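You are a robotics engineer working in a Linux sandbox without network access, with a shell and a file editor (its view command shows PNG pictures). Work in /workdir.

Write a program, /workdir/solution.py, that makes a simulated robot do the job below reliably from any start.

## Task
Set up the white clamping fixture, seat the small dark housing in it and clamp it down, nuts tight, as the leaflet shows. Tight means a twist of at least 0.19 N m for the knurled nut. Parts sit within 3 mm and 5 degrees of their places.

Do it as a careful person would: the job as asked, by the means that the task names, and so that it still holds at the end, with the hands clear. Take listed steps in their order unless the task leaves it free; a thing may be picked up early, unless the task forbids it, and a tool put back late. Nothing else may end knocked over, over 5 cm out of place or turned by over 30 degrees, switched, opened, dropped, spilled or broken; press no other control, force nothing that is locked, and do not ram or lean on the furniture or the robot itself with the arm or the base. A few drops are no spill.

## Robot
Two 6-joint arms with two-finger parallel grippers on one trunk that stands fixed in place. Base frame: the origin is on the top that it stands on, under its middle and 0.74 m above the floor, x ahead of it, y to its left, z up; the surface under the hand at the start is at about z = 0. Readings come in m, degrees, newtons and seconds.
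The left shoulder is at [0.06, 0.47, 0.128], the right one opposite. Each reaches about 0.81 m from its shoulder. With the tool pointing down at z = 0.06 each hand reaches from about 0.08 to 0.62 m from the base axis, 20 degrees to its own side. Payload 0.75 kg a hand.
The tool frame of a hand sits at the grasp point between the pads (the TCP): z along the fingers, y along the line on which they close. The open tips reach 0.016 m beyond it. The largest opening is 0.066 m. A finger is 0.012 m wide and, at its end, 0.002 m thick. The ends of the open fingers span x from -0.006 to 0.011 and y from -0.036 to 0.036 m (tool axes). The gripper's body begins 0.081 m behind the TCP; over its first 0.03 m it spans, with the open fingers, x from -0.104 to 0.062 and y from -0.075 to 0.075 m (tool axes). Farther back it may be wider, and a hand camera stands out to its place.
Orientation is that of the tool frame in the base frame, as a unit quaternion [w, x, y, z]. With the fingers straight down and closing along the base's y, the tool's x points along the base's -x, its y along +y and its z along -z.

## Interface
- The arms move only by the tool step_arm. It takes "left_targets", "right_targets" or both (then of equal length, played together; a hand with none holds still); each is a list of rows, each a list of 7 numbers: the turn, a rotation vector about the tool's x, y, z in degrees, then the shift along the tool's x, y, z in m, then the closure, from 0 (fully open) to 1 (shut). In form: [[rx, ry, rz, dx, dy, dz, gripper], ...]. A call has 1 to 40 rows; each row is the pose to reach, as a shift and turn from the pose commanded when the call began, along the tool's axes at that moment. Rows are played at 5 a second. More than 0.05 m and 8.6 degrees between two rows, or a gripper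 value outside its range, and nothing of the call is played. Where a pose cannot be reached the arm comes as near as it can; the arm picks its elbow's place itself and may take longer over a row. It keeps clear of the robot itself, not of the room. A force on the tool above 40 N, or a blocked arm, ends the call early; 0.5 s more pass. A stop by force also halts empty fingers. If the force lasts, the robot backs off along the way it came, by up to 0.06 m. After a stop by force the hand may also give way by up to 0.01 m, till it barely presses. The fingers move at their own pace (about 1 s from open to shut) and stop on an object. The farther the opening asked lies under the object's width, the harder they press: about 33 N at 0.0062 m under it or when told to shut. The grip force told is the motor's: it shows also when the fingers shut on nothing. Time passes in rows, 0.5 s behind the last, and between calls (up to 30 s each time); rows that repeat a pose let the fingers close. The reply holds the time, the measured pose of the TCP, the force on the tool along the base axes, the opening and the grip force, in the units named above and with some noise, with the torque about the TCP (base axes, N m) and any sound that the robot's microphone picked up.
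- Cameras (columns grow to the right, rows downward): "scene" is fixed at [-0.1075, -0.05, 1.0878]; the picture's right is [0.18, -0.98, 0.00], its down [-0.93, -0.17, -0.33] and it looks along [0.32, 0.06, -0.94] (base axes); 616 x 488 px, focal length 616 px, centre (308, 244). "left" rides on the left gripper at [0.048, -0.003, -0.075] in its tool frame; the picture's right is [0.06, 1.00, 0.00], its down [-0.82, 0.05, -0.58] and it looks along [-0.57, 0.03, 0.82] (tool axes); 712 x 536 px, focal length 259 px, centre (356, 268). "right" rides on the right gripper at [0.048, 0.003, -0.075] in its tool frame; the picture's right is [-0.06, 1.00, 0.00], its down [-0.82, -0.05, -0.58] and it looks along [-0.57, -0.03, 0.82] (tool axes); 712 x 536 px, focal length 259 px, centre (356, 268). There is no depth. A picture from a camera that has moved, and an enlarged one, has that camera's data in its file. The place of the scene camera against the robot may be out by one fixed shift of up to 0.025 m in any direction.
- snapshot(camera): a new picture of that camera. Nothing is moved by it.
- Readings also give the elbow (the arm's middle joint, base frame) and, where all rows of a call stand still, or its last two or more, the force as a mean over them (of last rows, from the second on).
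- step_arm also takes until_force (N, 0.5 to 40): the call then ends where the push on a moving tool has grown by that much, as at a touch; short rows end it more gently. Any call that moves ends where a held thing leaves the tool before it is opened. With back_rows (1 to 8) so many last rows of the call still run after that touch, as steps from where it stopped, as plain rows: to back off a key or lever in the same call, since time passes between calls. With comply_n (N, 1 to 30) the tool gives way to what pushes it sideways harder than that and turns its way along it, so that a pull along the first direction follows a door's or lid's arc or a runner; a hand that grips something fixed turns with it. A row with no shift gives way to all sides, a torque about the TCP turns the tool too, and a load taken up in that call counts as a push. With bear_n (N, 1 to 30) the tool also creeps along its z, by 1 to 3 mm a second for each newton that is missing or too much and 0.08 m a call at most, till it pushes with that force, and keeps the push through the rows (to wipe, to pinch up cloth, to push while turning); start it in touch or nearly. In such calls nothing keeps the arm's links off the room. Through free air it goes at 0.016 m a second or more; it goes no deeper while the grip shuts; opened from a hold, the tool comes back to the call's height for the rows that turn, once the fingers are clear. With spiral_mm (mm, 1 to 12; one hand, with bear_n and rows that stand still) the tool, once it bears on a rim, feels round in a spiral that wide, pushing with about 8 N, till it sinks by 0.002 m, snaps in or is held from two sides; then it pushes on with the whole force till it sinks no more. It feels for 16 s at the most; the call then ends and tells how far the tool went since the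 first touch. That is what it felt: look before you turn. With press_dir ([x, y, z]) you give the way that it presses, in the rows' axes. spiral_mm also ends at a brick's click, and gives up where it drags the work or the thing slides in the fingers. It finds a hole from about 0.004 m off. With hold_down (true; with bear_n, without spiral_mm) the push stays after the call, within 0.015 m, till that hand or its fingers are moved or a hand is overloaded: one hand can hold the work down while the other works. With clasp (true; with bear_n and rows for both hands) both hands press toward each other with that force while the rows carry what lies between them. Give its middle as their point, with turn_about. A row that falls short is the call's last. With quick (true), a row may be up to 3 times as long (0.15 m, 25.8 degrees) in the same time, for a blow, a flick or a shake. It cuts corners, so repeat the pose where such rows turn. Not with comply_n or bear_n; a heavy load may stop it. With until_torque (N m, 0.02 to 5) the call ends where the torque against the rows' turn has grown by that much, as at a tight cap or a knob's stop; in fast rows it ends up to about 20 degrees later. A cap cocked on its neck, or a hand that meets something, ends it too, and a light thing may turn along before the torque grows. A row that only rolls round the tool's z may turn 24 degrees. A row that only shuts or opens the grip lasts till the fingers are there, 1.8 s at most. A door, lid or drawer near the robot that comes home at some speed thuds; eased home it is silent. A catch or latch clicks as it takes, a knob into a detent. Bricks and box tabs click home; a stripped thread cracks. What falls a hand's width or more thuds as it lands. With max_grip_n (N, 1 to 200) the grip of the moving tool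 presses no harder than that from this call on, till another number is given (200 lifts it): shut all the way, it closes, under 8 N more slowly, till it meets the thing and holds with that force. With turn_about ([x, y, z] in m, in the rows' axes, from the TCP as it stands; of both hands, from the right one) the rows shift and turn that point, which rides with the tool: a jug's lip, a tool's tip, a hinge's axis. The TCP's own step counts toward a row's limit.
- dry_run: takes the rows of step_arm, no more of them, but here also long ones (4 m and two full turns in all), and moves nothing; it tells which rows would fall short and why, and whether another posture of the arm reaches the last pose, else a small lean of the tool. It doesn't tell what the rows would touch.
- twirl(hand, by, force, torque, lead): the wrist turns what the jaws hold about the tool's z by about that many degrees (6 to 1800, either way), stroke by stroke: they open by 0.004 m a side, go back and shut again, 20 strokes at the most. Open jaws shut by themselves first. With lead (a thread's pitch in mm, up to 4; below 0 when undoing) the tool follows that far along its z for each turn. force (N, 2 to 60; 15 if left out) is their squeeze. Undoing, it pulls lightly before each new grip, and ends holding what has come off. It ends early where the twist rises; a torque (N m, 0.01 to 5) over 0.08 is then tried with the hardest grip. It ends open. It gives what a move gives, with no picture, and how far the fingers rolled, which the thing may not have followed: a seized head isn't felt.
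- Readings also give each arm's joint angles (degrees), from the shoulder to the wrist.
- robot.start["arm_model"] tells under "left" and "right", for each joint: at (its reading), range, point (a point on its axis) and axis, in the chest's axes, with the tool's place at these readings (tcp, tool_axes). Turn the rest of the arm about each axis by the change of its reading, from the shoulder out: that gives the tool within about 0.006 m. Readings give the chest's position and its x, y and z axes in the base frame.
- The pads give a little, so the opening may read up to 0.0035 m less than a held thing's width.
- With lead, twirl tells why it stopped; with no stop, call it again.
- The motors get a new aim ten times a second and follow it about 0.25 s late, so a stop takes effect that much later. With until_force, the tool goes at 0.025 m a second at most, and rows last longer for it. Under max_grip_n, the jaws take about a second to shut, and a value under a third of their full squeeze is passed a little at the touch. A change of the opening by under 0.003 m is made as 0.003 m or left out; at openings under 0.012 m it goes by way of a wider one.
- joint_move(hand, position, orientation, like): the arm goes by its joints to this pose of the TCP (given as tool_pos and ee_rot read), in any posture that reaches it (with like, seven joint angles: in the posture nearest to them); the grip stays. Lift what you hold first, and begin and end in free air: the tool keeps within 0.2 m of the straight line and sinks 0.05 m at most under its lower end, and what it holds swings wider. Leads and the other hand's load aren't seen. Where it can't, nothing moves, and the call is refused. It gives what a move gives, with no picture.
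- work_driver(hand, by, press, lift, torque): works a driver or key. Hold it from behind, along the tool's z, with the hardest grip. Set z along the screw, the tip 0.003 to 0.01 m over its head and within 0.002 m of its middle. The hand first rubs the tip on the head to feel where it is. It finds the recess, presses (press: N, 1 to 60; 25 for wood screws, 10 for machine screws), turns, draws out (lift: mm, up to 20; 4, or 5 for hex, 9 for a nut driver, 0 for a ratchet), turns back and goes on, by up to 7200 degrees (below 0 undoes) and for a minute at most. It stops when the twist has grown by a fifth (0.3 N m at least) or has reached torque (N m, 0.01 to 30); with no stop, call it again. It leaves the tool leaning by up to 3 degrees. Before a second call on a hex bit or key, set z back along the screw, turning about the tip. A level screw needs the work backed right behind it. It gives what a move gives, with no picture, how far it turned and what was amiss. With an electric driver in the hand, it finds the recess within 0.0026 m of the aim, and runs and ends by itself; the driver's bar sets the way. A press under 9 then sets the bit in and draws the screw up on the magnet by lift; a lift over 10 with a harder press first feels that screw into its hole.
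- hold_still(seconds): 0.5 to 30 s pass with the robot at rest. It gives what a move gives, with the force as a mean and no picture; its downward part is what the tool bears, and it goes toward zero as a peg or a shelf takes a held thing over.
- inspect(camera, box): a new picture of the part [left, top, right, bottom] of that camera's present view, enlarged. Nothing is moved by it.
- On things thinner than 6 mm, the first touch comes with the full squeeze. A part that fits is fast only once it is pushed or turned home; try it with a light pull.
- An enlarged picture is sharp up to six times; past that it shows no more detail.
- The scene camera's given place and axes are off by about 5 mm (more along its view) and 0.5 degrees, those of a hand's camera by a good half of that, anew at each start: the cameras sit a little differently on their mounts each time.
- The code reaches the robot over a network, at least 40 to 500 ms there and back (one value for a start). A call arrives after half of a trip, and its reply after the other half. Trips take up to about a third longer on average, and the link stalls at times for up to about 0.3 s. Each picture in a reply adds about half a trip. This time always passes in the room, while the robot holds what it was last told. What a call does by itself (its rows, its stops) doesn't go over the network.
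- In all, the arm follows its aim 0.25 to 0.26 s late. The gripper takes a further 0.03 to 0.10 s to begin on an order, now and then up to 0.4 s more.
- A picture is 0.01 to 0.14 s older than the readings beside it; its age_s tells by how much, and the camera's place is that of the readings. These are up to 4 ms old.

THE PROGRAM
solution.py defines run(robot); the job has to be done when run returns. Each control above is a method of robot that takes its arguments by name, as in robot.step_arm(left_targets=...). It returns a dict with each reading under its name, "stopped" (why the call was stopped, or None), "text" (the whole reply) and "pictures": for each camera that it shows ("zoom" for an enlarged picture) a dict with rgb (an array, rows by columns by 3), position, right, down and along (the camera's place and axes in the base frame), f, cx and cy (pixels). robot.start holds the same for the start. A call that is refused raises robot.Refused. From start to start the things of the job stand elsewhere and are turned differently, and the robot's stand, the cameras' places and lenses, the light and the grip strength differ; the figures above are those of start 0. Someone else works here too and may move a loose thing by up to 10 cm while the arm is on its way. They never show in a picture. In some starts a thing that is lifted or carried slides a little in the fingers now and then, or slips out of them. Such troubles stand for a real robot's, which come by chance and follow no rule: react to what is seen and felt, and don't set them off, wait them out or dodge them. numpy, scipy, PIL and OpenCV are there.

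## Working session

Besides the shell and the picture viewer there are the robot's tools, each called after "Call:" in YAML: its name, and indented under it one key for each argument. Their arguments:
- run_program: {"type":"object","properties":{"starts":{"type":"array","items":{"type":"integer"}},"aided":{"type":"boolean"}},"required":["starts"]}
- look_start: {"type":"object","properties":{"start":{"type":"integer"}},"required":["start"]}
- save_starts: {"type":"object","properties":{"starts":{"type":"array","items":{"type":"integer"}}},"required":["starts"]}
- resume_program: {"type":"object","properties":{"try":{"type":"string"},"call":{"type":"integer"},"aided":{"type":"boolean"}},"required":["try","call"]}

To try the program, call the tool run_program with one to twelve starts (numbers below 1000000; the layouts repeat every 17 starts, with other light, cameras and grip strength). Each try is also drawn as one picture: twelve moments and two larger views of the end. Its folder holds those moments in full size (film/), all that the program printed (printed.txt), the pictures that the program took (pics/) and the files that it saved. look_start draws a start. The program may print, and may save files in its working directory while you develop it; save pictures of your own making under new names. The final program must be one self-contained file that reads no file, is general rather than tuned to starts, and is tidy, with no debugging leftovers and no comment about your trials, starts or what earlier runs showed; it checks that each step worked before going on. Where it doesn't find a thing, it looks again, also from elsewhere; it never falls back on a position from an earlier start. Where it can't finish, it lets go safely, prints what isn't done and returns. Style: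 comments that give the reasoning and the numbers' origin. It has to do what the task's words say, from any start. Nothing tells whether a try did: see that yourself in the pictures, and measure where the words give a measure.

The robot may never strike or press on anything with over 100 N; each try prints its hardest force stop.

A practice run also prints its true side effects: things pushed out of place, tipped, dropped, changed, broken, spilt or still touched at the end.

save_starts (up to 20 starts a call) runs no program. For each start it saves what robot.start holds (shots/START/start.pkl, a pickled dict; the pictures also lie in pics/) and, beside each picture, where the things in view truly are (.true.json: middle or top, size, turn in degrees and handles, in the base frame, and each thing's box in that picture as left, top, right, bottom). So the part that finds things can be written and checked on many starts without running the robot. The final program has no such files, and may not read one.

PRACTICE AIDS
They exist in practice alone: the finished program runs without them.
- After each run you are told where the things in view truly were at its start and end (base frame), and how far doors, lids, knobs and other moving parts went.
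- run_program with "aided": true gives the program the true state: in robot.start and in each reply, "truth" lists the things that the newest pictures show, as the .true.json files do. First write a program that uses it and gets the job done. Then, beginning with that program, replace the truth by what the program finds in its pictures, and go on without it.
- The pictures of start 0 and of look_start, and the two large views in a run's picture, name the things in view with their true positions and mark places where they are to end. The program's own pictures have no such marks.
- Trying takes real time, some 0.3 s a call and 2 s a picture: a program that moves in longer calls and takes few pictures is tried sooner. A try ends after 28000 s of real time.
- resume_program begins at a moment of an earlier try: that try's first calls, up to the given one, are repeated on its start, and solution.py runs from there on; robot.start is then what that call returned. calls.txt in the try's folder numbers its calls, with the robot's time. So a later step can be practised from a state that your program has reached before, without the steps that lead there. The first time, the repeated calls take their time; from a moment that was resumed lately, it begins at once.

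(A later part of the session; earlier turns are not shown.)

```bash
cd /workdir; cat src/f_see.py src/g_bench.py
```

```text
# ---------------------------------------------------------------- finding things in a picture

class TopView:
    """A picture redrawn as seen from straight above, true to scale for whatever lies at the given level."""
    BENCH = np.array([(-0.06, -0.62), (0.66, 0.62)])

    def __init__(self, view, level, cell):
        frame = view.on_level(box((0, view.size[0]), (0, view.size[1]), [0])[:, :2], level)[:, :2]
        self.corner, far = np.clip([frame.min(0), frame.max(0)], *self.BENCH)
        self.level, self.cell = level, cell
        shape = np.maximum(2, (far - self.corner) // cell).astype(int)
        pixels, depth = view.project(self.point(np.indices(shape).reshape(2, -1).T))
        self.pixels = pixels.reshape(*shape, 2).astype(np.float32)
        grain = (depth / view.f).reshape(shape)  # the size of one of the picture's pixels, cell by cell
        self.seen = view.shows(pixels).reshape(shape) & (grain > 0.02 / view.f) & (grain < 1.6 * cell)
        self.blur = 0.4 * cell / np.median(grain[self.seen]) if self.seen.any() else 0

    def point(self, cells):
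        return at_level(self.corner + np.atleast_2d(cells) * self.cell, self.level)

    def redraw(self, image):
        if self.blur > 0.6:
            image = cv2.GaussianBlur(image, (0, 0), self.blur)
        return cv2.remap(image, self.pixels, None, cv2.INTER_LINEAR, borderMode=cv2.BORDER_REPLICATE)

    def stencil(self, reach):
        """The x and y of a square of cells round a middle one."""
        n = int(reach / self.cell) + 1
        return (np.indices((2 * n + 1,) * 2) - n) * self.cell

    def match(self, image, *terms):
        """For each cell, a sum of weighted means of the image round it; what isn't seen counts as zero."""
        kernel = sum(factor * weights / np.abs(weights).sum() for factor, weights in terms)
        return cv2.filter2D((image * self.seen).astype(np.float32), -1, kernel.astype(np.float32), borderType=cv2.BORDER_CONSTANT)

    def oblongs(self, image, half_x, half_y, border, yaws):
        """How much an oblong stands out from its border, cell by cell, and at which yaw it does most."""
        x, y = self.stencil(np.hypot(half_x, half_y) + border)
        scores = []
        for yaw in yaws:
            out = np.maximum(np.abs(x * np.cos(yaw) + y * np.sin(yaw)) - half_x, np.abs(y * np.cos(yaw) - x * np.sin(yaw)) - half_y)
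            scores.append(self.match(image, (1, out < 0), (-0.7, (out > 0) & (out < border))))
        return np.max(scores, 0), yaws[np.argmax(scores, 0)]

    def circles(self, image, radii):
        """How well edges run along circles of these radii round each cell, be they bright on dark or dark on bright."""
        dx, dy = (cv2.Sobel(image, cv2.CV_32F, *order) / 8 for order in ((0, 1), (1, 0)))
        xx, yy, xy = (dx * dx).sum(2), (dy * dy).sum(2), (dx * dy).sum(2)
        strength = xx + yy + 4.0 ** 2
        x, y = self.stencil(max(radii) + 2 * self.cell)
        twice = 2 * np.arctan2(y, x)
        bands = [np.exp(-((np.hypot(x, y) - radius) / (0.7 * self.cell)) ** 2) for radius in radii]
        return 2 / np.pi * np.min([self.match((xx - yy) / strength, (1, band * np.cos(twice)))
                                   + self.match(2 * xy / strength, (1, band * np.sin(twice))) for band in bands], 0)

    def peaks(self, score, least, spacing, count):
        """The cells with the highest scores, no two closer than the spacing."""
        score, found = score.astype(np.float32), []
        while len(found) < count and score.max() >= least:
            found.append(np.unravel_index(score.argmax(), score.shape))
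            cv2.circle(score, tuple(map(int, found[-1][::-1])), int(spacing / self.cell), -1, -1)
        return found


def mat_chroma(picture):
    """The colour of the green mat as this camera shows it. A cast trades red for blue and leaves their sum."""
    view = View(picture, pose())
    red, blue = view.chroma()
    green = (red + blue < -0.32) & (np.abs(red - blue) < 0.6) & (view.smooth[..., 1] > 40)
    return (np.median(red[green]), np.median(blue[green])) if green.any() else (-0.2, -0.2)


def find_fixture(view, expected=None):
    """The plate is a white oblong of known size; blocks, studs and holes confirm it and tell which way round it is."""
    top = TopView(view, PLATE_TOP * MM, 5 * MM)
    grey, mat = view.smooth.mean(2), view.colour('mat') > 0.5
    if not mat.any():
        return Fit(pose())
    white = np.clip(grey / np.median(grey[mat]) - 1, 0, 1)
    score, yaws = top.oblongs(top.redraw(white), 70 * MM, 175 * MM, 20 * MM, np.arange(0, 180, 6) * DEG)
    guesses = [pose(rot(Z, yaws[cell] + turn), top.point(cell)[0]) @ pose(p=np.array([0, 49 + along, -PLATE_TOP]) * MM)
               for cell in top.peaks(score, 0.1, 0.1, 6) for turn in (0, np.pi) for along in (-30, 0, 30)]
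    if expected is not None:
        # An arm that is not yet calibrated points up to some 10 degrees off.
        guesses += [shifted(expected, shift) for shift in box((-0.03, 0, 0.03), (-0.03, 0, 0.03), [0])]
        guesses = [T for T in guesses if apart(T, expected) < 0.12 and abs(wrap(heading(T) - heading(expected))) < 20 * DEG]
    fits = [fit_shape(FIXTURE, view, T, [3 * DEG, 3 * DEG, 6 * DEG, 0.03, 0.03, 0.02], (20, 14, 10, 7, 5, 3, 2)) for T in guesses]
    return max(fits, key=lambda fit: fit.support * min(fit.points, 250), default=Fit(pose()))


def find_leaflet(view, fixture):
    """The leaflet stands somewhere behind the fixture."""
    fits = [fit_shape(LEAFLET, view, fixture @ pose(p=shift * MM), [1e-3, 1e-3, 0.1, 0.03, 0.05, 1e-3], (24, 16, 12, 8, 5, 3))
            for shift in box((125, 165), range(0, 330, 30), [0])]
    return max(fits, key=lambda fit: fit.support * min(fit.points, 100))


def likely_places(view, kind):
    """Where the picture may show the top of such a part if it stood on the mat: point, yaw and how well it matches."""
    colour = kind.shape.colour
    if colour and view.colour(colour).sum() < 20:
        return []
    if kind in STRAPS:
        top = TopView(view, 7 * MM, 2 * MM)
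        score, yaws = top.oblongs(top.redraw(view.colour(colour)), 39 * MM, 6.5 * MM, 8 * MM, np.arange(0, 180, 6) * DEG)
        return [(top.point(cell)[0], yaws[cell], score[cell]) for cell in top.peaks(score, 0.45, 0.04, 6)]
    if kind is HOUSING:
        # A bright flange round a dark hollow.
        top = TopView(view, kind.height, 3 * MM)
        radius = np.hypot(*top.stencil(0.05))
        score = top.match(top.redraw(np.log(view.smooth.mean(2) + 20)), (1, (radius > 0.041) & (radius < 0.05)), (-1, radius < 0.037))
        whole = top.match(top.seen, (1, radius < 0.05)) > 0.9
        return [(top.point(cell)[0], 0, 1) for cell in top.peaks(score * whole, 0.5, 0.05, 2)]
    if kind is PAD:
        top = TopView(view, 12 * MM, 2 * MM)
        radius = np.hypot(*top.stencil(0.03))
        score = top.match(top.redraw(view.colour(colour)), (1, radius < 0.019), (-0.7, (radius > 0.023) & (radius < 0.03)))
        return [(top.point(cell)[0], 0, score[cell]) for cell in top.peaks(score, 0.4, 0.04, 2)]
    # Steel rings: round edges, with none of the bench's colours between them.
    top = TopView(view, kind.height, 1 * MM)
    radii = [length(line[0, :2]) for line, _, _ in kind.shape.rims]
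    radius = np.hypot(*top.stencil(max(radii)))
    grey = 1 - np.max([view.colour(name) for name in View.COLOURS], 0)
    score = top.circles(top.redraw(view.smooth), radii) * top.match(top.redraw(grey), (1, (radius > min(radii)) & (radius < max(radii))))
    return [(top.point(cell)[0], 0, score[cell]) for cell in top.peaks(score, 0.3, 0.015, kind.count + 4)]


def fit_part(view, kind, guesses, spread, expected=None):
    """The best of the fits that begin at these poses."""
    sizes = {HOUSING: (8, 5, 3, 2, 1.2, 0.8), NUT: (3, 2, 1.5, 1.2), WASHER: (3, 2, 1.2, 0.8)}.get(kind, (3, 2, 1.2, 0.8, 0.6))
    fits = [fit_shape(kind.shape, view, T, spread, view.pixels_for(sizes, apply(T, kind.height * Z)), expected) for T in guesses]
    return max(fits, key=lambda fit: fit.support)


def fit_resting(view, kind, point, yaw, ground, closely):
    """Fits a part that is seen at this point and rests on the mat, a rack or the plate."""
    pixel = view.project(point)[0]
    middle = min(kind.height, 7 * MM) if kind in STRAPS else kind.height
    # Down the line of sight, till the part would meet what is under it.
    levels = np.arange(24, -1, -2) * MM
    floors = [ground.height(view.on_level(pixel, level + middle)[0]) for level in levels]
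    floor = next((floor for floor, level in zip(floors, levels) if level - MM <= floor < 0.03), 0)
    if kind is HOUSING:
        floor = min(floor, 8 * MM)  # on the plate it stands in the waiting hole
    T = pose(rot(Z, yaw), np.r_[view.on_level(pixel, floor + middle)[0, :2], floor])
    if kind is HOUSING:
        T = fit_part(view, kind, T @ pose(rot(Z, np.arange(0, 360, 20) * DEG)), [0.002, 0.002, 0.2, 0.006, 0.006, 0.004]).T
    slant = 0.01 if closely else 0.002
    fit = fit_part(view, kind, [T], [slant, slant, 0.2, 0.005, 0.005, 0.004 if kind is HOUSING else 0.0015])
    if closely and kind in STRAPS and fit.support < 0.85:
        # A strap may lean on a rack or lie on its side.
        rolled = pose(rot(Z, yaw) @ rot(X, np.array([0, 20, -20, 45, -45, 68, -68, 90, -90]) * DEG))
        middle = min(kind.height / 2, 6 * MM) * Z
        guesses = [shifted(R, view.on_level(pixel, level - (apply(R, kind.shape.corners - middle)[:, 2]).min())[0] - apply(R, middle))
                   for R in rolled for level in {0, floor / 2, floor, 3 * MM}]
        leaning = fit_part(view, kind, guesses, [0.15, 0.15, 0.15, 0.005, 0.005, 0.004])
        fit = leaning if leaning.support > fit.support + 0.05 else fit
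    lowest = apply(fit.T, kind.shape.corners)[:, 2].min()
    if lowest < 0:
        fit.T = shifted(fit.T, (view.eye - place(fit.T)) * lowest / (fit.T[2, 3] - view.eye[2]))
    return fit


def redness(view, T, kind):
    """Of an amber strap's face. Brass shows about 0.58, the yellow of a bar about 0.4."""
    pixels = view.project(apply(T, box(np.linspace(-0.02, 0.02, 21), (-0.003, 0, 0.003), [kind.height])))[0]
    column, row = np.rint(pixels[view.shows(pixels)]).astype(int).T
    amber = view.colour('amber')[row, column] > 0.5
    return np.median(view.chroma()[0][row, column][amber]) if amber.any() else 0.48


def find_parts(view, kind, ground, closely=False):
    """All parts of a kind that the picture shows, the surest first. ground: the relief of what they may lie on."""
    parts = []
    for point, yaw, match in likely_places(view, kind):
        fit = fit_resting(view, kind, point, yaw, ground, closely)
        score = fit.support
        if kind in STRAPS and not closely:
            score = (match + fit.support) / 2  # from afar the colour tells more than the outline of a leaning strap
        if kind in (PACKING, BAR):
            other = BAR if kind is PACKING else PACKING
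            lead = fit.support - fit_resting(view, other, point, yaw, ground, closely).support
            if lead * (2 if closely else 0.5) + 6 * (redness(view, fit.T, kind) - 0.48) * (1 if kind is PACKING else -1) < 0:
                continue
        note('found', kind=kind.name, T=fit.T, support=fit.support, match=match, closely=closely)  # DEV
        if score >= kind.sure and fit.points >= 16:
            parts.append(Part(kind, fit.T, score * match))
    return sorted(parts, key=lambda part: -part.score)


# ---------------------------------------------------------------- what is known of the work place

class Bench:
    """Keeps the places of the fixture and the parts, takes the pictures and calibrates the arms by them."""

    def __init__(self, link):
        self.link = link
        self.arms = [Arm(link, side) for side in ('left', 'right')]
        self.mats = {name: mat_chroma(picture) for name, picture in link.robot.start['pictures'].items()}
        self.scene_lens = link.robot.start['pictures']['scene']
        self.scene_pose = camera_pose(self.scene_lens)
        self.fixture = None
        self.leaflet = pose(p=(0.12, 0.12, 0))  # in the fixture's frame
        self.sightings = []  # of the fixture: arm, joint readings, pose in the camera's frame, weight
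        self.loose, self.placed = [], []

    def things(self, without=None):
        """Shape and pose of all that stands on the bench."""
        fixed = [(STAND, pose())]
        if self.fixture is not None:
            fixed += [(FIXTURE, self.fixture), (STATION, self.fixture), (LEAFLET, self.fixture @ self.leaflet)]
        return fixed + [(part.kind.shape, part.T) for part in self.loose + self.placed if part is not without and part.held is None]

    def ground(self):
        return Relief([(FIXTURE, self.fixture), (STATION, self.fixture)])

    def spare(self, kind):
        """The loose parts of a kind, no more of them than there are."""
        missing = kind.count - sum(part.kind is kind for part in self.placed)
        return sorted((part for part in self.loose if part.kind is kind), key=lambda part: -part.score)[:missing]

    def lacking(self, kinds):
        return [kind for kind in kinds if len(self.spare(kind)) + sum(part.kind is kind for part in self.placed) < kind.count]

    # -- pictures

    def look(self, arm, point=None, width=None):
        """A picture from the hand; with a point, enlarged to show this width round it."""
        T = arm.tool() @ arm.camera_on_tool()
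        window = None if point is None else View(arm.lens, T).window(point, width)
        view = View(self.link.picture(arm.side, window), T, self.mats[arm.side])
        view.ignore(finger_shape(arm.gap), arm.tool(), view.pixels_for([0.7], place(arm.tool()))[0])
        note('view', side=arm.side, q=arm.joints(), gap=arm.gap, T=T, tool=arm.tool())  # DEV
        return view

    def overview(self, point=None, width=None):
        window = None if point is None else View(self.scene_lens, self.scene_pose).window(point, width)
        view = View(self.link.picture('scene', window), self.scene_pose, self.mats['scene'])
        note('view', side='scene', T=self.scene_pose)  # DEV
        return view

    def take_stock(self, view, kinds):
        """Adds the loose parts that a picture shows. The big, plain ones come first and then hide their lookalikes."""
        ground = self.ground()
        for shape, T in [(STAND, pose()), (LEAFLET, self.fixture @ self.leaflet)] + [(part.kind.shape, part.T) for part in self.placed]:
            view.ignore(shape, T)
        for kind in (HOUSING, PAD, SADDLE, BAR, PACKING, CUP, NUT, WASHER):
            for part in find_parts(view, kind, ground) if kind in kinds else []:
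                if apply(inverse(self.fixture), place(part.T))[1] > NEXT_STATION * MM:
                    self.add(part)
            for part in self.spare(kind):
                if kind is HOUSING:
                    view.ignore(kind.shape, part.T, view.pixels_for([6], place(part.T))[0])

    def add(self, part):
        """Of two finds in one place the surer one stays."""
        rivals = [other for other in self.loose if apart(part.T, other.T) < (part.kind.width + other.kind.width) / 2 * 0.8
                  + 0.015 * (part.kind is other.kind and not part.kind.round)]
        if all(part.score > other.score for other in rivals):
            self.loose = [other for other in self.loose if other not in rivals] + [part]

    def fit_fixture(self, view, spread=(0.3 * DEG,) * 3 + (2 * MM,) * 3, reaches=(8, 5, 3, 2, 2)):
        for part in self.placed + self.spare(HOUSING):
            view.ignore(part.kind.shape, part.T)
        return fit_shape(FIXTURE, view, self.fixture, spread, reaches)

    # -- calibration

    def measure_fingers(self, arm):
        """Where the camera really sits, from the two open fingertips in an enlarged picture."""
        tips = np.array([(3.5 * MM, side * arm.gap / 2, 16 * MM) for side in (1, -1)])
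        view = self.look(arm, apply(arm.tool(), tips.mean(0)), 0.075)
        view.T = arm.mount
        view.blind[:] = 1
        for pixel, depth in zip(*view.project(tips)):
            cv2.circle(view.blind, tuple(map(int, pixel)), int(16 * MM * view.f / depth), 0, -1)
        fingers = finger_shape(arm.gap)
        fits = [fit_shape(fingers, view, pose(p=shift * MM), [0.1 * DEG] * 3 + [3 * MM] * 3, (24, 16, 10, 5, 3, 2), pose())
                for shift in box([0], (-3, 0, 3), (-4, 0, 4))]
        fit = max(fits, key=lambda fit: fit.support)
        note('fingers', side=arm.side, T=fit.T, support=fit.support)  # DEV
        if fit.support > 0.7:
            arm.tips_seen = apply(inverse(arm.mount) @ fit.T, TIP)
        return fit.support > 0.7

    def sight(self, arm, view, fit):
        """Adds a sighting of the fixture. Besides the fit's own error, each joint is taken to be off by 0.05 degrees."""
        q = arm.joints()
        play = arm.jacobian(q, apply(inverse(arm.tool(q)), place(fit.T))) * 0.05 * DEG
        covariance = np.linalg.inv(fit.information + np.eye(6)) + play @ play.T
        self.sightings.append((arm, q, inverse(view.T) @ fit.T, np.linalg.cholesky(np.linalg.inv(covariance)).T))

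    def calibrate(self):
        """Fits both arms' calibration, and the fixture's place on the bench, to all sightings."""
        def split(x):
            return dict(zip(self.arms, x[3:].reshape(2, -1))), pose(rot(Z, x[2]), (x[0], x[1], 0))

        def errors(x):
            calibrations, fixture = split(x)
            result = [(x[:3] - first[:3]) / spread[:3], x[3:] / spread[3:]]
            for arm, calibration in calibrations.items():
                camera = arm.camera_on_tool(calibration)
                if arm.tips_seen is not None:
                    result.append((apply(camera, arm.tips_seen) - TIP) / (0.3 * MM))
                own = [sighting[1:] for sighting in self.sightings if sighting[0] is arm]
                if own:
                    q, seen, weight = map(np.array, zip(*own))
                    result.append(weight @ difference(arm.tool(q, calibration) @ camera @ seen, fixture)[..., None])
            return np.concatenate([part.ravel() for part in result])

        first = np.r_[self.fixture[:2, 3], heading(self.fixture), *[arm.calibration for arm in self.arms]]
        spread = np.r_[0.02, 0.02, 2 * DEG, Arm.SPREAD, Arm.SPREAD]
        solution = least_squares(errors, first, x_scale=spread, loss='soft_l1', f_scale=2, max_nfev=12, ftol=1e-4)
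        calibrations, fixture = split(solution.x)
        change, self.fixture = fixture @ inverse(self.fixture), fixture
        self.scene_pose = change @ self.scene_pose
        for part in self.loose + self.placed:
            part.T = change @ part.T
        for arm, calibration in calibrations.items():
            arm.calibration = calibration
        note('cal', x=solution.x, cost=solution.cost, n=len(self.sightings))  # DEV
```

```bash
cd /workdir; cat src/h_plan.py; cat dev/harness.py dev/x2.py
```

```text
# ---------------------------------------------------------------- choosing hand, grip and posture
# Every choice gets a cost: about 1 for something awkward, infinite for what can't be done.

LEANS = np.array([0, 3, 6, 9, 13, 18, 24, 30, 37, 44, -3, -6, -9, -13, -18, -24, -30, -37, -44]) * DEG
TIP_CORNERS = np.array([(-1.5, 0, 16), (8.5, 0, 16)]) * MM
LOOK_BACK = 0.045  # the hand looks at a part from this far behind its grip
RELAY = 2.5  # the cost of putting a part down on the mat to take it anew


def grips(kind):
    """The ways to hold a part, as poses of the tool in its frame. The tool may lean about the fingers' line."""
    leans = LEANS[np.abs(LEANS) < 10 * DEG] if kind is HOUSING else LEANS
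    R = pointing_down(0, leans)
    corners = R @ TIP_CORNERS.T
    lower = TIP_CORNERS[corners[:, 2].argmin(1)]
    # A nut has to sit on the axis that the wrist spins about. A far leaning finger grips with its lower corner.
    middle = np.array([0 if kind is NUT else 2.5, 0, 16]) * MM
    touch = (R @ (middle + 0.6 * np.clip(np.abs(leans) / (20 * DEG) - 0.5, 0, 1)[:, None] * (lower - middle))[..., None])[..., 0]
    poses = pose(R, np.c_[-touch[:, :2], kind.tips - corners[:, 2].min(1)])
    if kind is HOUSING:
        # It is wider than the hand opens, so it is taken by its wall, where the fingers' line passes over its middle.
        sites = [pose(rot(Z, (yaw + turn) * DEG), np.r_[site, 0] * MM)
                 for site, yaw in (((16.5, 37.7), -25.3), ((16.5, -38), 26.5)) for turn in (0, 180)]
        return np.concatenate([site @ poses for site in sites])
    return poses


def slant(tools):
    """How far the fingers are from pointing straight down."""
    return np.pi - tilt(tools)


def effort(arm, relief, tools, shifts, gap):
    """The cost of each tool pose, and of the same poses shifted: for joints near their ends and for little room."""
    q = arm.solve(np.stack([shifted(tools, shift) for shift in shifts], -3))
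    ease = arm.ease(q).min(-1)
    cost = np.where(ease < 0, np.inf, 2 * (1 - np.minimum(ease, 1)) ** 2)
    able = np.isfinite(cost)
    if able.any():
        room = relief.room(arm, q[able].reshape(-1, 6), gap).reshape(-1, len(shifts)).min(1)
        cost[able] += np.where(room < 0, np.inf, np.interp(room, Relief.MARGINS, (3, 1.5, 0.7, 0.3, 0.1, 0)))
    return cost + 0.1 * np.abs(q[..., 0, 5] - arm.joints()[5])


def picks(arm, relief, part):
    """Tool poses that grip the part, and their costs: a row for each of its grips."""
    kind, T, roll = part.kind, part.T, 0
    if tilt(T) > 14 * DEG:
        # A strap that leans far or lies on its side is taken across its width as seen from above.
        roll = np.arctan2(T[2, 1], T[2, 2])
        corners = apply(T, kind.shape.corners)
        T = pose(rot(Z, heading(T)), np.r_[(corners.min(0) + corners.max(0))[:2] / 2, corners[:, 2].min()])
    ways, extra = [pose()], [0]
    if kind in STRAPS:
        # Rolling the hand sideways helps with its reach, and gets a finger under a leaning strap.
        best = 0 if abs(roll) > 60 * DEG else np.clip(0.6 * roll, -20 * DEG, 20 * DEG)
        choices = list(itertools.product(np.array([0, 7, -7, 14, -14, 21, -21]) * DEG, (0, 2.5 * MM)))
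        ways = [raised(turned(pose(), rot(X, angle), kind.tips * Z), lift + (kind.width / 2 + 3 * MM) * abs(np.sin(angle)))
                for angle, lift in choices]
        extra = [((angle - best) / (12 * DEG)) ** 2 + lift / (2 * MM) for angle, lift in choices]
    tools = T @ (np.array(ways)[:, None] @ kind.turns).reshape(-1, 4, 4) @ grips(kind)[:, None]
    cost = effort(arm, relief, tools, (0, -LOOK_BACK * tools[..., :3, 2]), kind.gap)
    return tools, cost + np.repeat(extra, len(kind.turns)) + (slant(tools) / (30 * DEG)) ** 2


def placings(arm, relief, seat, fixture, held):
    """Tool poses that have the part in its seat, and their costs: a row for each way that it may lie in the hand."""
    kind = seat.kind
    tools = fixture @ seat.T @ kind.turns @ inverse(held)[:, None]
    cost = effort(arm, relief, tools, np.outer(np.linspace(seat.release, seat.hover, 3), Z), min(kind.width + 8 * MM, arm.OPENING))
    # The wrist turns a nut about the tool's axis, so that has to be near the stud's.
    sideways = np.abs(tools[..., 2, 1]) / np.sin(8 * DEG)
    return tools, cost + (slant(tools) / ((6 if kind is NUT else 18) * DEG)) ** 2 + sideways ** 2


def cheapest(tools, cost):
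    index = np.unravel_index(cost.argmin(), cost.shape)
    return tools[index], cost[index]


def choose(bench, seat):
    """The arm and the part for a seat, what each of its grips costs later on, and which arm seats such a part best."""
    relief, held = Relief(bench.things()), inverse(grips(seat.kind))
    later = {arm: placings(arm, relief, seat, bench.fixture, held)[1].min(1) for arm in bench.arms}
    seater = min(bench.arms, key=lambda arm: later[arm].min())
    options = []
    for part in bench.spare(seat.kind):
        relief = Relief(bench.things(without=part))
        for arm in bench.arms:
            onward = np.minimum(later[arm], later[seater].min() + RELAY)
            options.append(((picks(arm, relief, part)[1].min(1) + onward).min() + part.failures, arm, part, onward))
    cost, arm, part, onward = min(options, key=lambda option: option[0], default=(np.inf,) * 4)
    if not np.isfinite(cost):
        raise Trouble(f'no way to bring a {seat.kind.name} to its place')
    return arm, part, onward, seater, later[seater].min() + RELAY


def resting_place(bench, arm, taker):
    """A tool pose that stands the held part on free mat, where the taker can get at it from straight above."""
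    part, relief = arm.part, Relief(bench.things())
    kind = part.kind
    spots = box(np.arange(0.1, 0.5, 0.01), np.arange(-0.42, 0.43, 0.01), [0])
    free = cv2.distanceTransform((relief.maps[0] == 0).astype(np.uint8), cv2.DIST_L2, 5) * relief.CELL
    free = free[tuple(relief.cells(spots).T)] - kind.size / 2
    cost = np.where(free < 0.008, np.inf, np.clip(1 - free / 0.04, 0, 1) ** 2 * 3) + length(spots - place(part.T))
    for hand, weight in ((arm, 1), (taker, 3)):
        outward = np.arctan2(*(spots - hand.shoulder)[:, 1::-1].T)
        cost += weight * np.clip(1.5 - hand.ease(hand.solve(pose(pointing_down(outward), spots + 0.06 * Z))), 0, None) ** 2
    chosen = []
    while len(chosen) < 8 and np.isfinite(cost.min()):
        chosen.append((spots[cost.argmin()], cost.min()))
        cost[length(spots - chosen[-1][0]) < 0.025] = np.inf
    # A strap that lies rolled in the hand needn't be set down level: from up to 50 degrees it falls flat.
    rolls = np.array([0, 15, -15, 30, -30, 42, -42, 50, -50] if kind in STRAPS else [0]) * DEG
    tools = pose(rot(Z, np.arange(0, 360, 15) * DEG) @ rot(X, rolls)[:, None]) @ inverse(part.held)
    lowest = np.vstack([apply(part.held, kind.shape.corners), *[TIP_CORNERS + k * arm.gap / 2 * Y for k in (1, -1)]])
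    tools = raised(tools, -apply(tools, lowest)[..., 2].min(-1))
    extra = (rolls[:, None] / (25 * DEG)) ** 2 + (tools[..., 2, 1] / np.sin(25 * DEG)) ** 2
    options = []
    for spot, cost in chosen:
        there = shifted(tools, spot)
        options.append(cheapest(there, cost + extra + effort(arm, relief, there, (0, 0.03 * Z), kind.gap - 4 * MM)))
    T, cost = min(options, key=lambda option: option[1], default=(None, np.inf))
    if not np.isfinite(cost):
        raise Trouble(f'no place to put the {kind.name} down')
    return T


def viewpoint(bench, point, distance):
    """An arm, and a pose from which its camera has the point just in front of the fingertips."""
    relief = Relief(bench.things())
    tools = shifted(WASHER.turns @ grips(WASHER)[:, None] @ pose(p=-distance * Z), point)
    options = [(arm, *cheapest(tools, effort(arm, relief, tools, [0], 0.066) + (slant(tools) / (20 * DEG)) ** 2)) for arm in bench.arms]
    arm, T, cost = min(options, key=lambda option: option[2])
    return (arm, T) if np.isfinite(cost) else (None, None)


# ---- dev harness (not part of the final program)
import pickle, time, traceback, io
LOG=[]
def note(kind_,**k): LOG.append(('note:'+kind_,k,{'pictures':{}}))
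def _strip(r):
    r=dict(r); P={}
    for c,p in r.get('pictures',{}).items():
        p=dict(p); p['png']=cv2.imencode('.png',np.asarray(p.pop('rgb'))[:,:,::-1],[cv2.IMWRITE_PNG_COMPRESSION,1])[1]; P[c]=p
    r['pictures']=P; return r
_f=open('log.pk','wb')
def _dump():
    while LOG: pickle.dump(LOG.pop(0),_f)
    _f.flush()
_call=Link.call
NCALL=[0]; FIRST=[True]
def _logged(self,name,**a):
    if FIRST[0]: LOG.append(('start',{},_strip(self.robot.start))); FIRST[0]=False
    r=_call(self,name,**a); NCALL[0]+=1; s=_strip(r); s['n']=NCALL[0]; LOG.append((name,a,s)); _dump(); return r
Link.call=_logged
_print=print
def print(*a,**k): note('print',text=' '.join(map(str,a))); _print(f'[{NCALL[0]}]',*a,**k)
class _P(pickle.Pickler):
    def persistent_id(self,o):
        if isinstance(o,Kind): return ('kind',o.name)
        if isinstance(o,Seat): return ('seat',SEATS.index(o))
        if isinstance(o,Link): return ('link',0)
        if isinstance(o,type) and o.__name__ in ('Job','Bench','Arm','Part'): return ('class',o.__name__)
    def reducer_override(self,o):
        if type(o).__name__ in ('Job','Bench','Arm','Part'): return (object.__new__,(type(o),),o.__dict__)
        return NotImplemented
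def checkpoint(job,tag):
    note('checkpoint',tag=tag,n=NCALL[0],left=len(job.open_seats))
    lens=[a.lens for a in job.bench.arms]+[job.bench.scene_lens]
    small=[dict(l,rgb=np.zeros(l['rgb'].shape,np.uint8)) for l in lens]
    job.bench.arms[0].lens,job.bench.arms[1].lens,job.bench.scene_lens=small
    b=io.BytesIO(); _P(b).dump(job); import zlib; open(f'state_{NCALL[0]}.pz','wb').write(zlib.compress(b.getvalue()))
def restore(robot,path):
    import zlib
    link=Link(robot); NCALL[0]=int(path.split('_')[-1][:-3])
    class U(pickle.Unpickler):
        def persistent_load(self,i):
            return {'kind':lambda:[k for k in KINDS if k.name==i[1]][0],'seat':lambda:SEATS[i[1]],'link':lambda:link,'class':lambda:globals()[i[1]]}[i[0]]()
    job=U(io.BytesIO(zlib.decompress(open(path,'rb').read()))).load()
    if 'left_tool_pos' not in link.state: link.call('hold_still',seconds=.5)
    return job
_run=run
def run(robot):
    t=time.process_time()
    try: _run(robot)
    except SystemExit: pass
    except Exception: print(traceback.format_exc()[-900:])
    note('end',cpu=time.process_time()-t); _dump()
def tell(arm,tag,r=None):
    T=arm.tool(); tr=[(round(t['centre'][2]*1e3),t['yaw']) for t in arm.link.state.get('truth',[]) if t['name']=='knurled nut' and length(np.array(t['centre'])-place(T))<.03]
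    print(tag,(apply(T,[0,0,.016])/MM).round(1),'spin',round(arm.joints()[5]/DEG,1),'lag',round((arm.aim-arm.joints())[5]/DEG,1),'gap',round(arm.gap/MM,1),'F',arm.read('contact_force'),'M',arm.read('moment')[2],tr,r and r[:130] or '')
def screw(self,arm,seat):
    second=SEATS.index(seat)%2==0
    tell(arm,'entered'); left=(3000 if second else 2200)*DEG; top=160*DEG
    while left>1e-3:
        by=min(top-arm.aim[5],left); a=arm.joints()[5]
        r=arm.play([arm.spun(arm.aim[5]+by)],0,until_torque=0.25); left-=by if not r else arm.joints()[5]-a
        tell(arm,f'left {left/DEG:.0f}',r)
        if r: break
        if left>1e-3:
            arm.play([arm.aim,arm.spun(-top),arm.spun(-top),arm.spun(-top)],[.034,.034,.034,0])
    if second:
        arm.play([arm.aim,arm.spun(-60*DEG),arm.spun(-60*DEG),arm.spun(-60*DEG)],[.034,.034,.034,0]); tell(arm,'regrip')
        checkpoint(self,'x')
        for k in range(14):
            r=arm.play([arm.spun(arm.aim[5]+4*DEG)]*2,0); tell(arm,'step',r)
            if abs(arm.read('moment')[2])>.7: break
        print(arm.link.state['text'][-300:])
        self.link.picture('scene')
        raise SystemExit
Job.screw=screw
def _run(robot):
    job=restore(robot,'/workdir/runs/012_start10/state_383.pz')
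    for p in job.bench.placed:
        if p.kind is BAR: p.T=raised(p.T,-2.5*MM)
    job.work()
```

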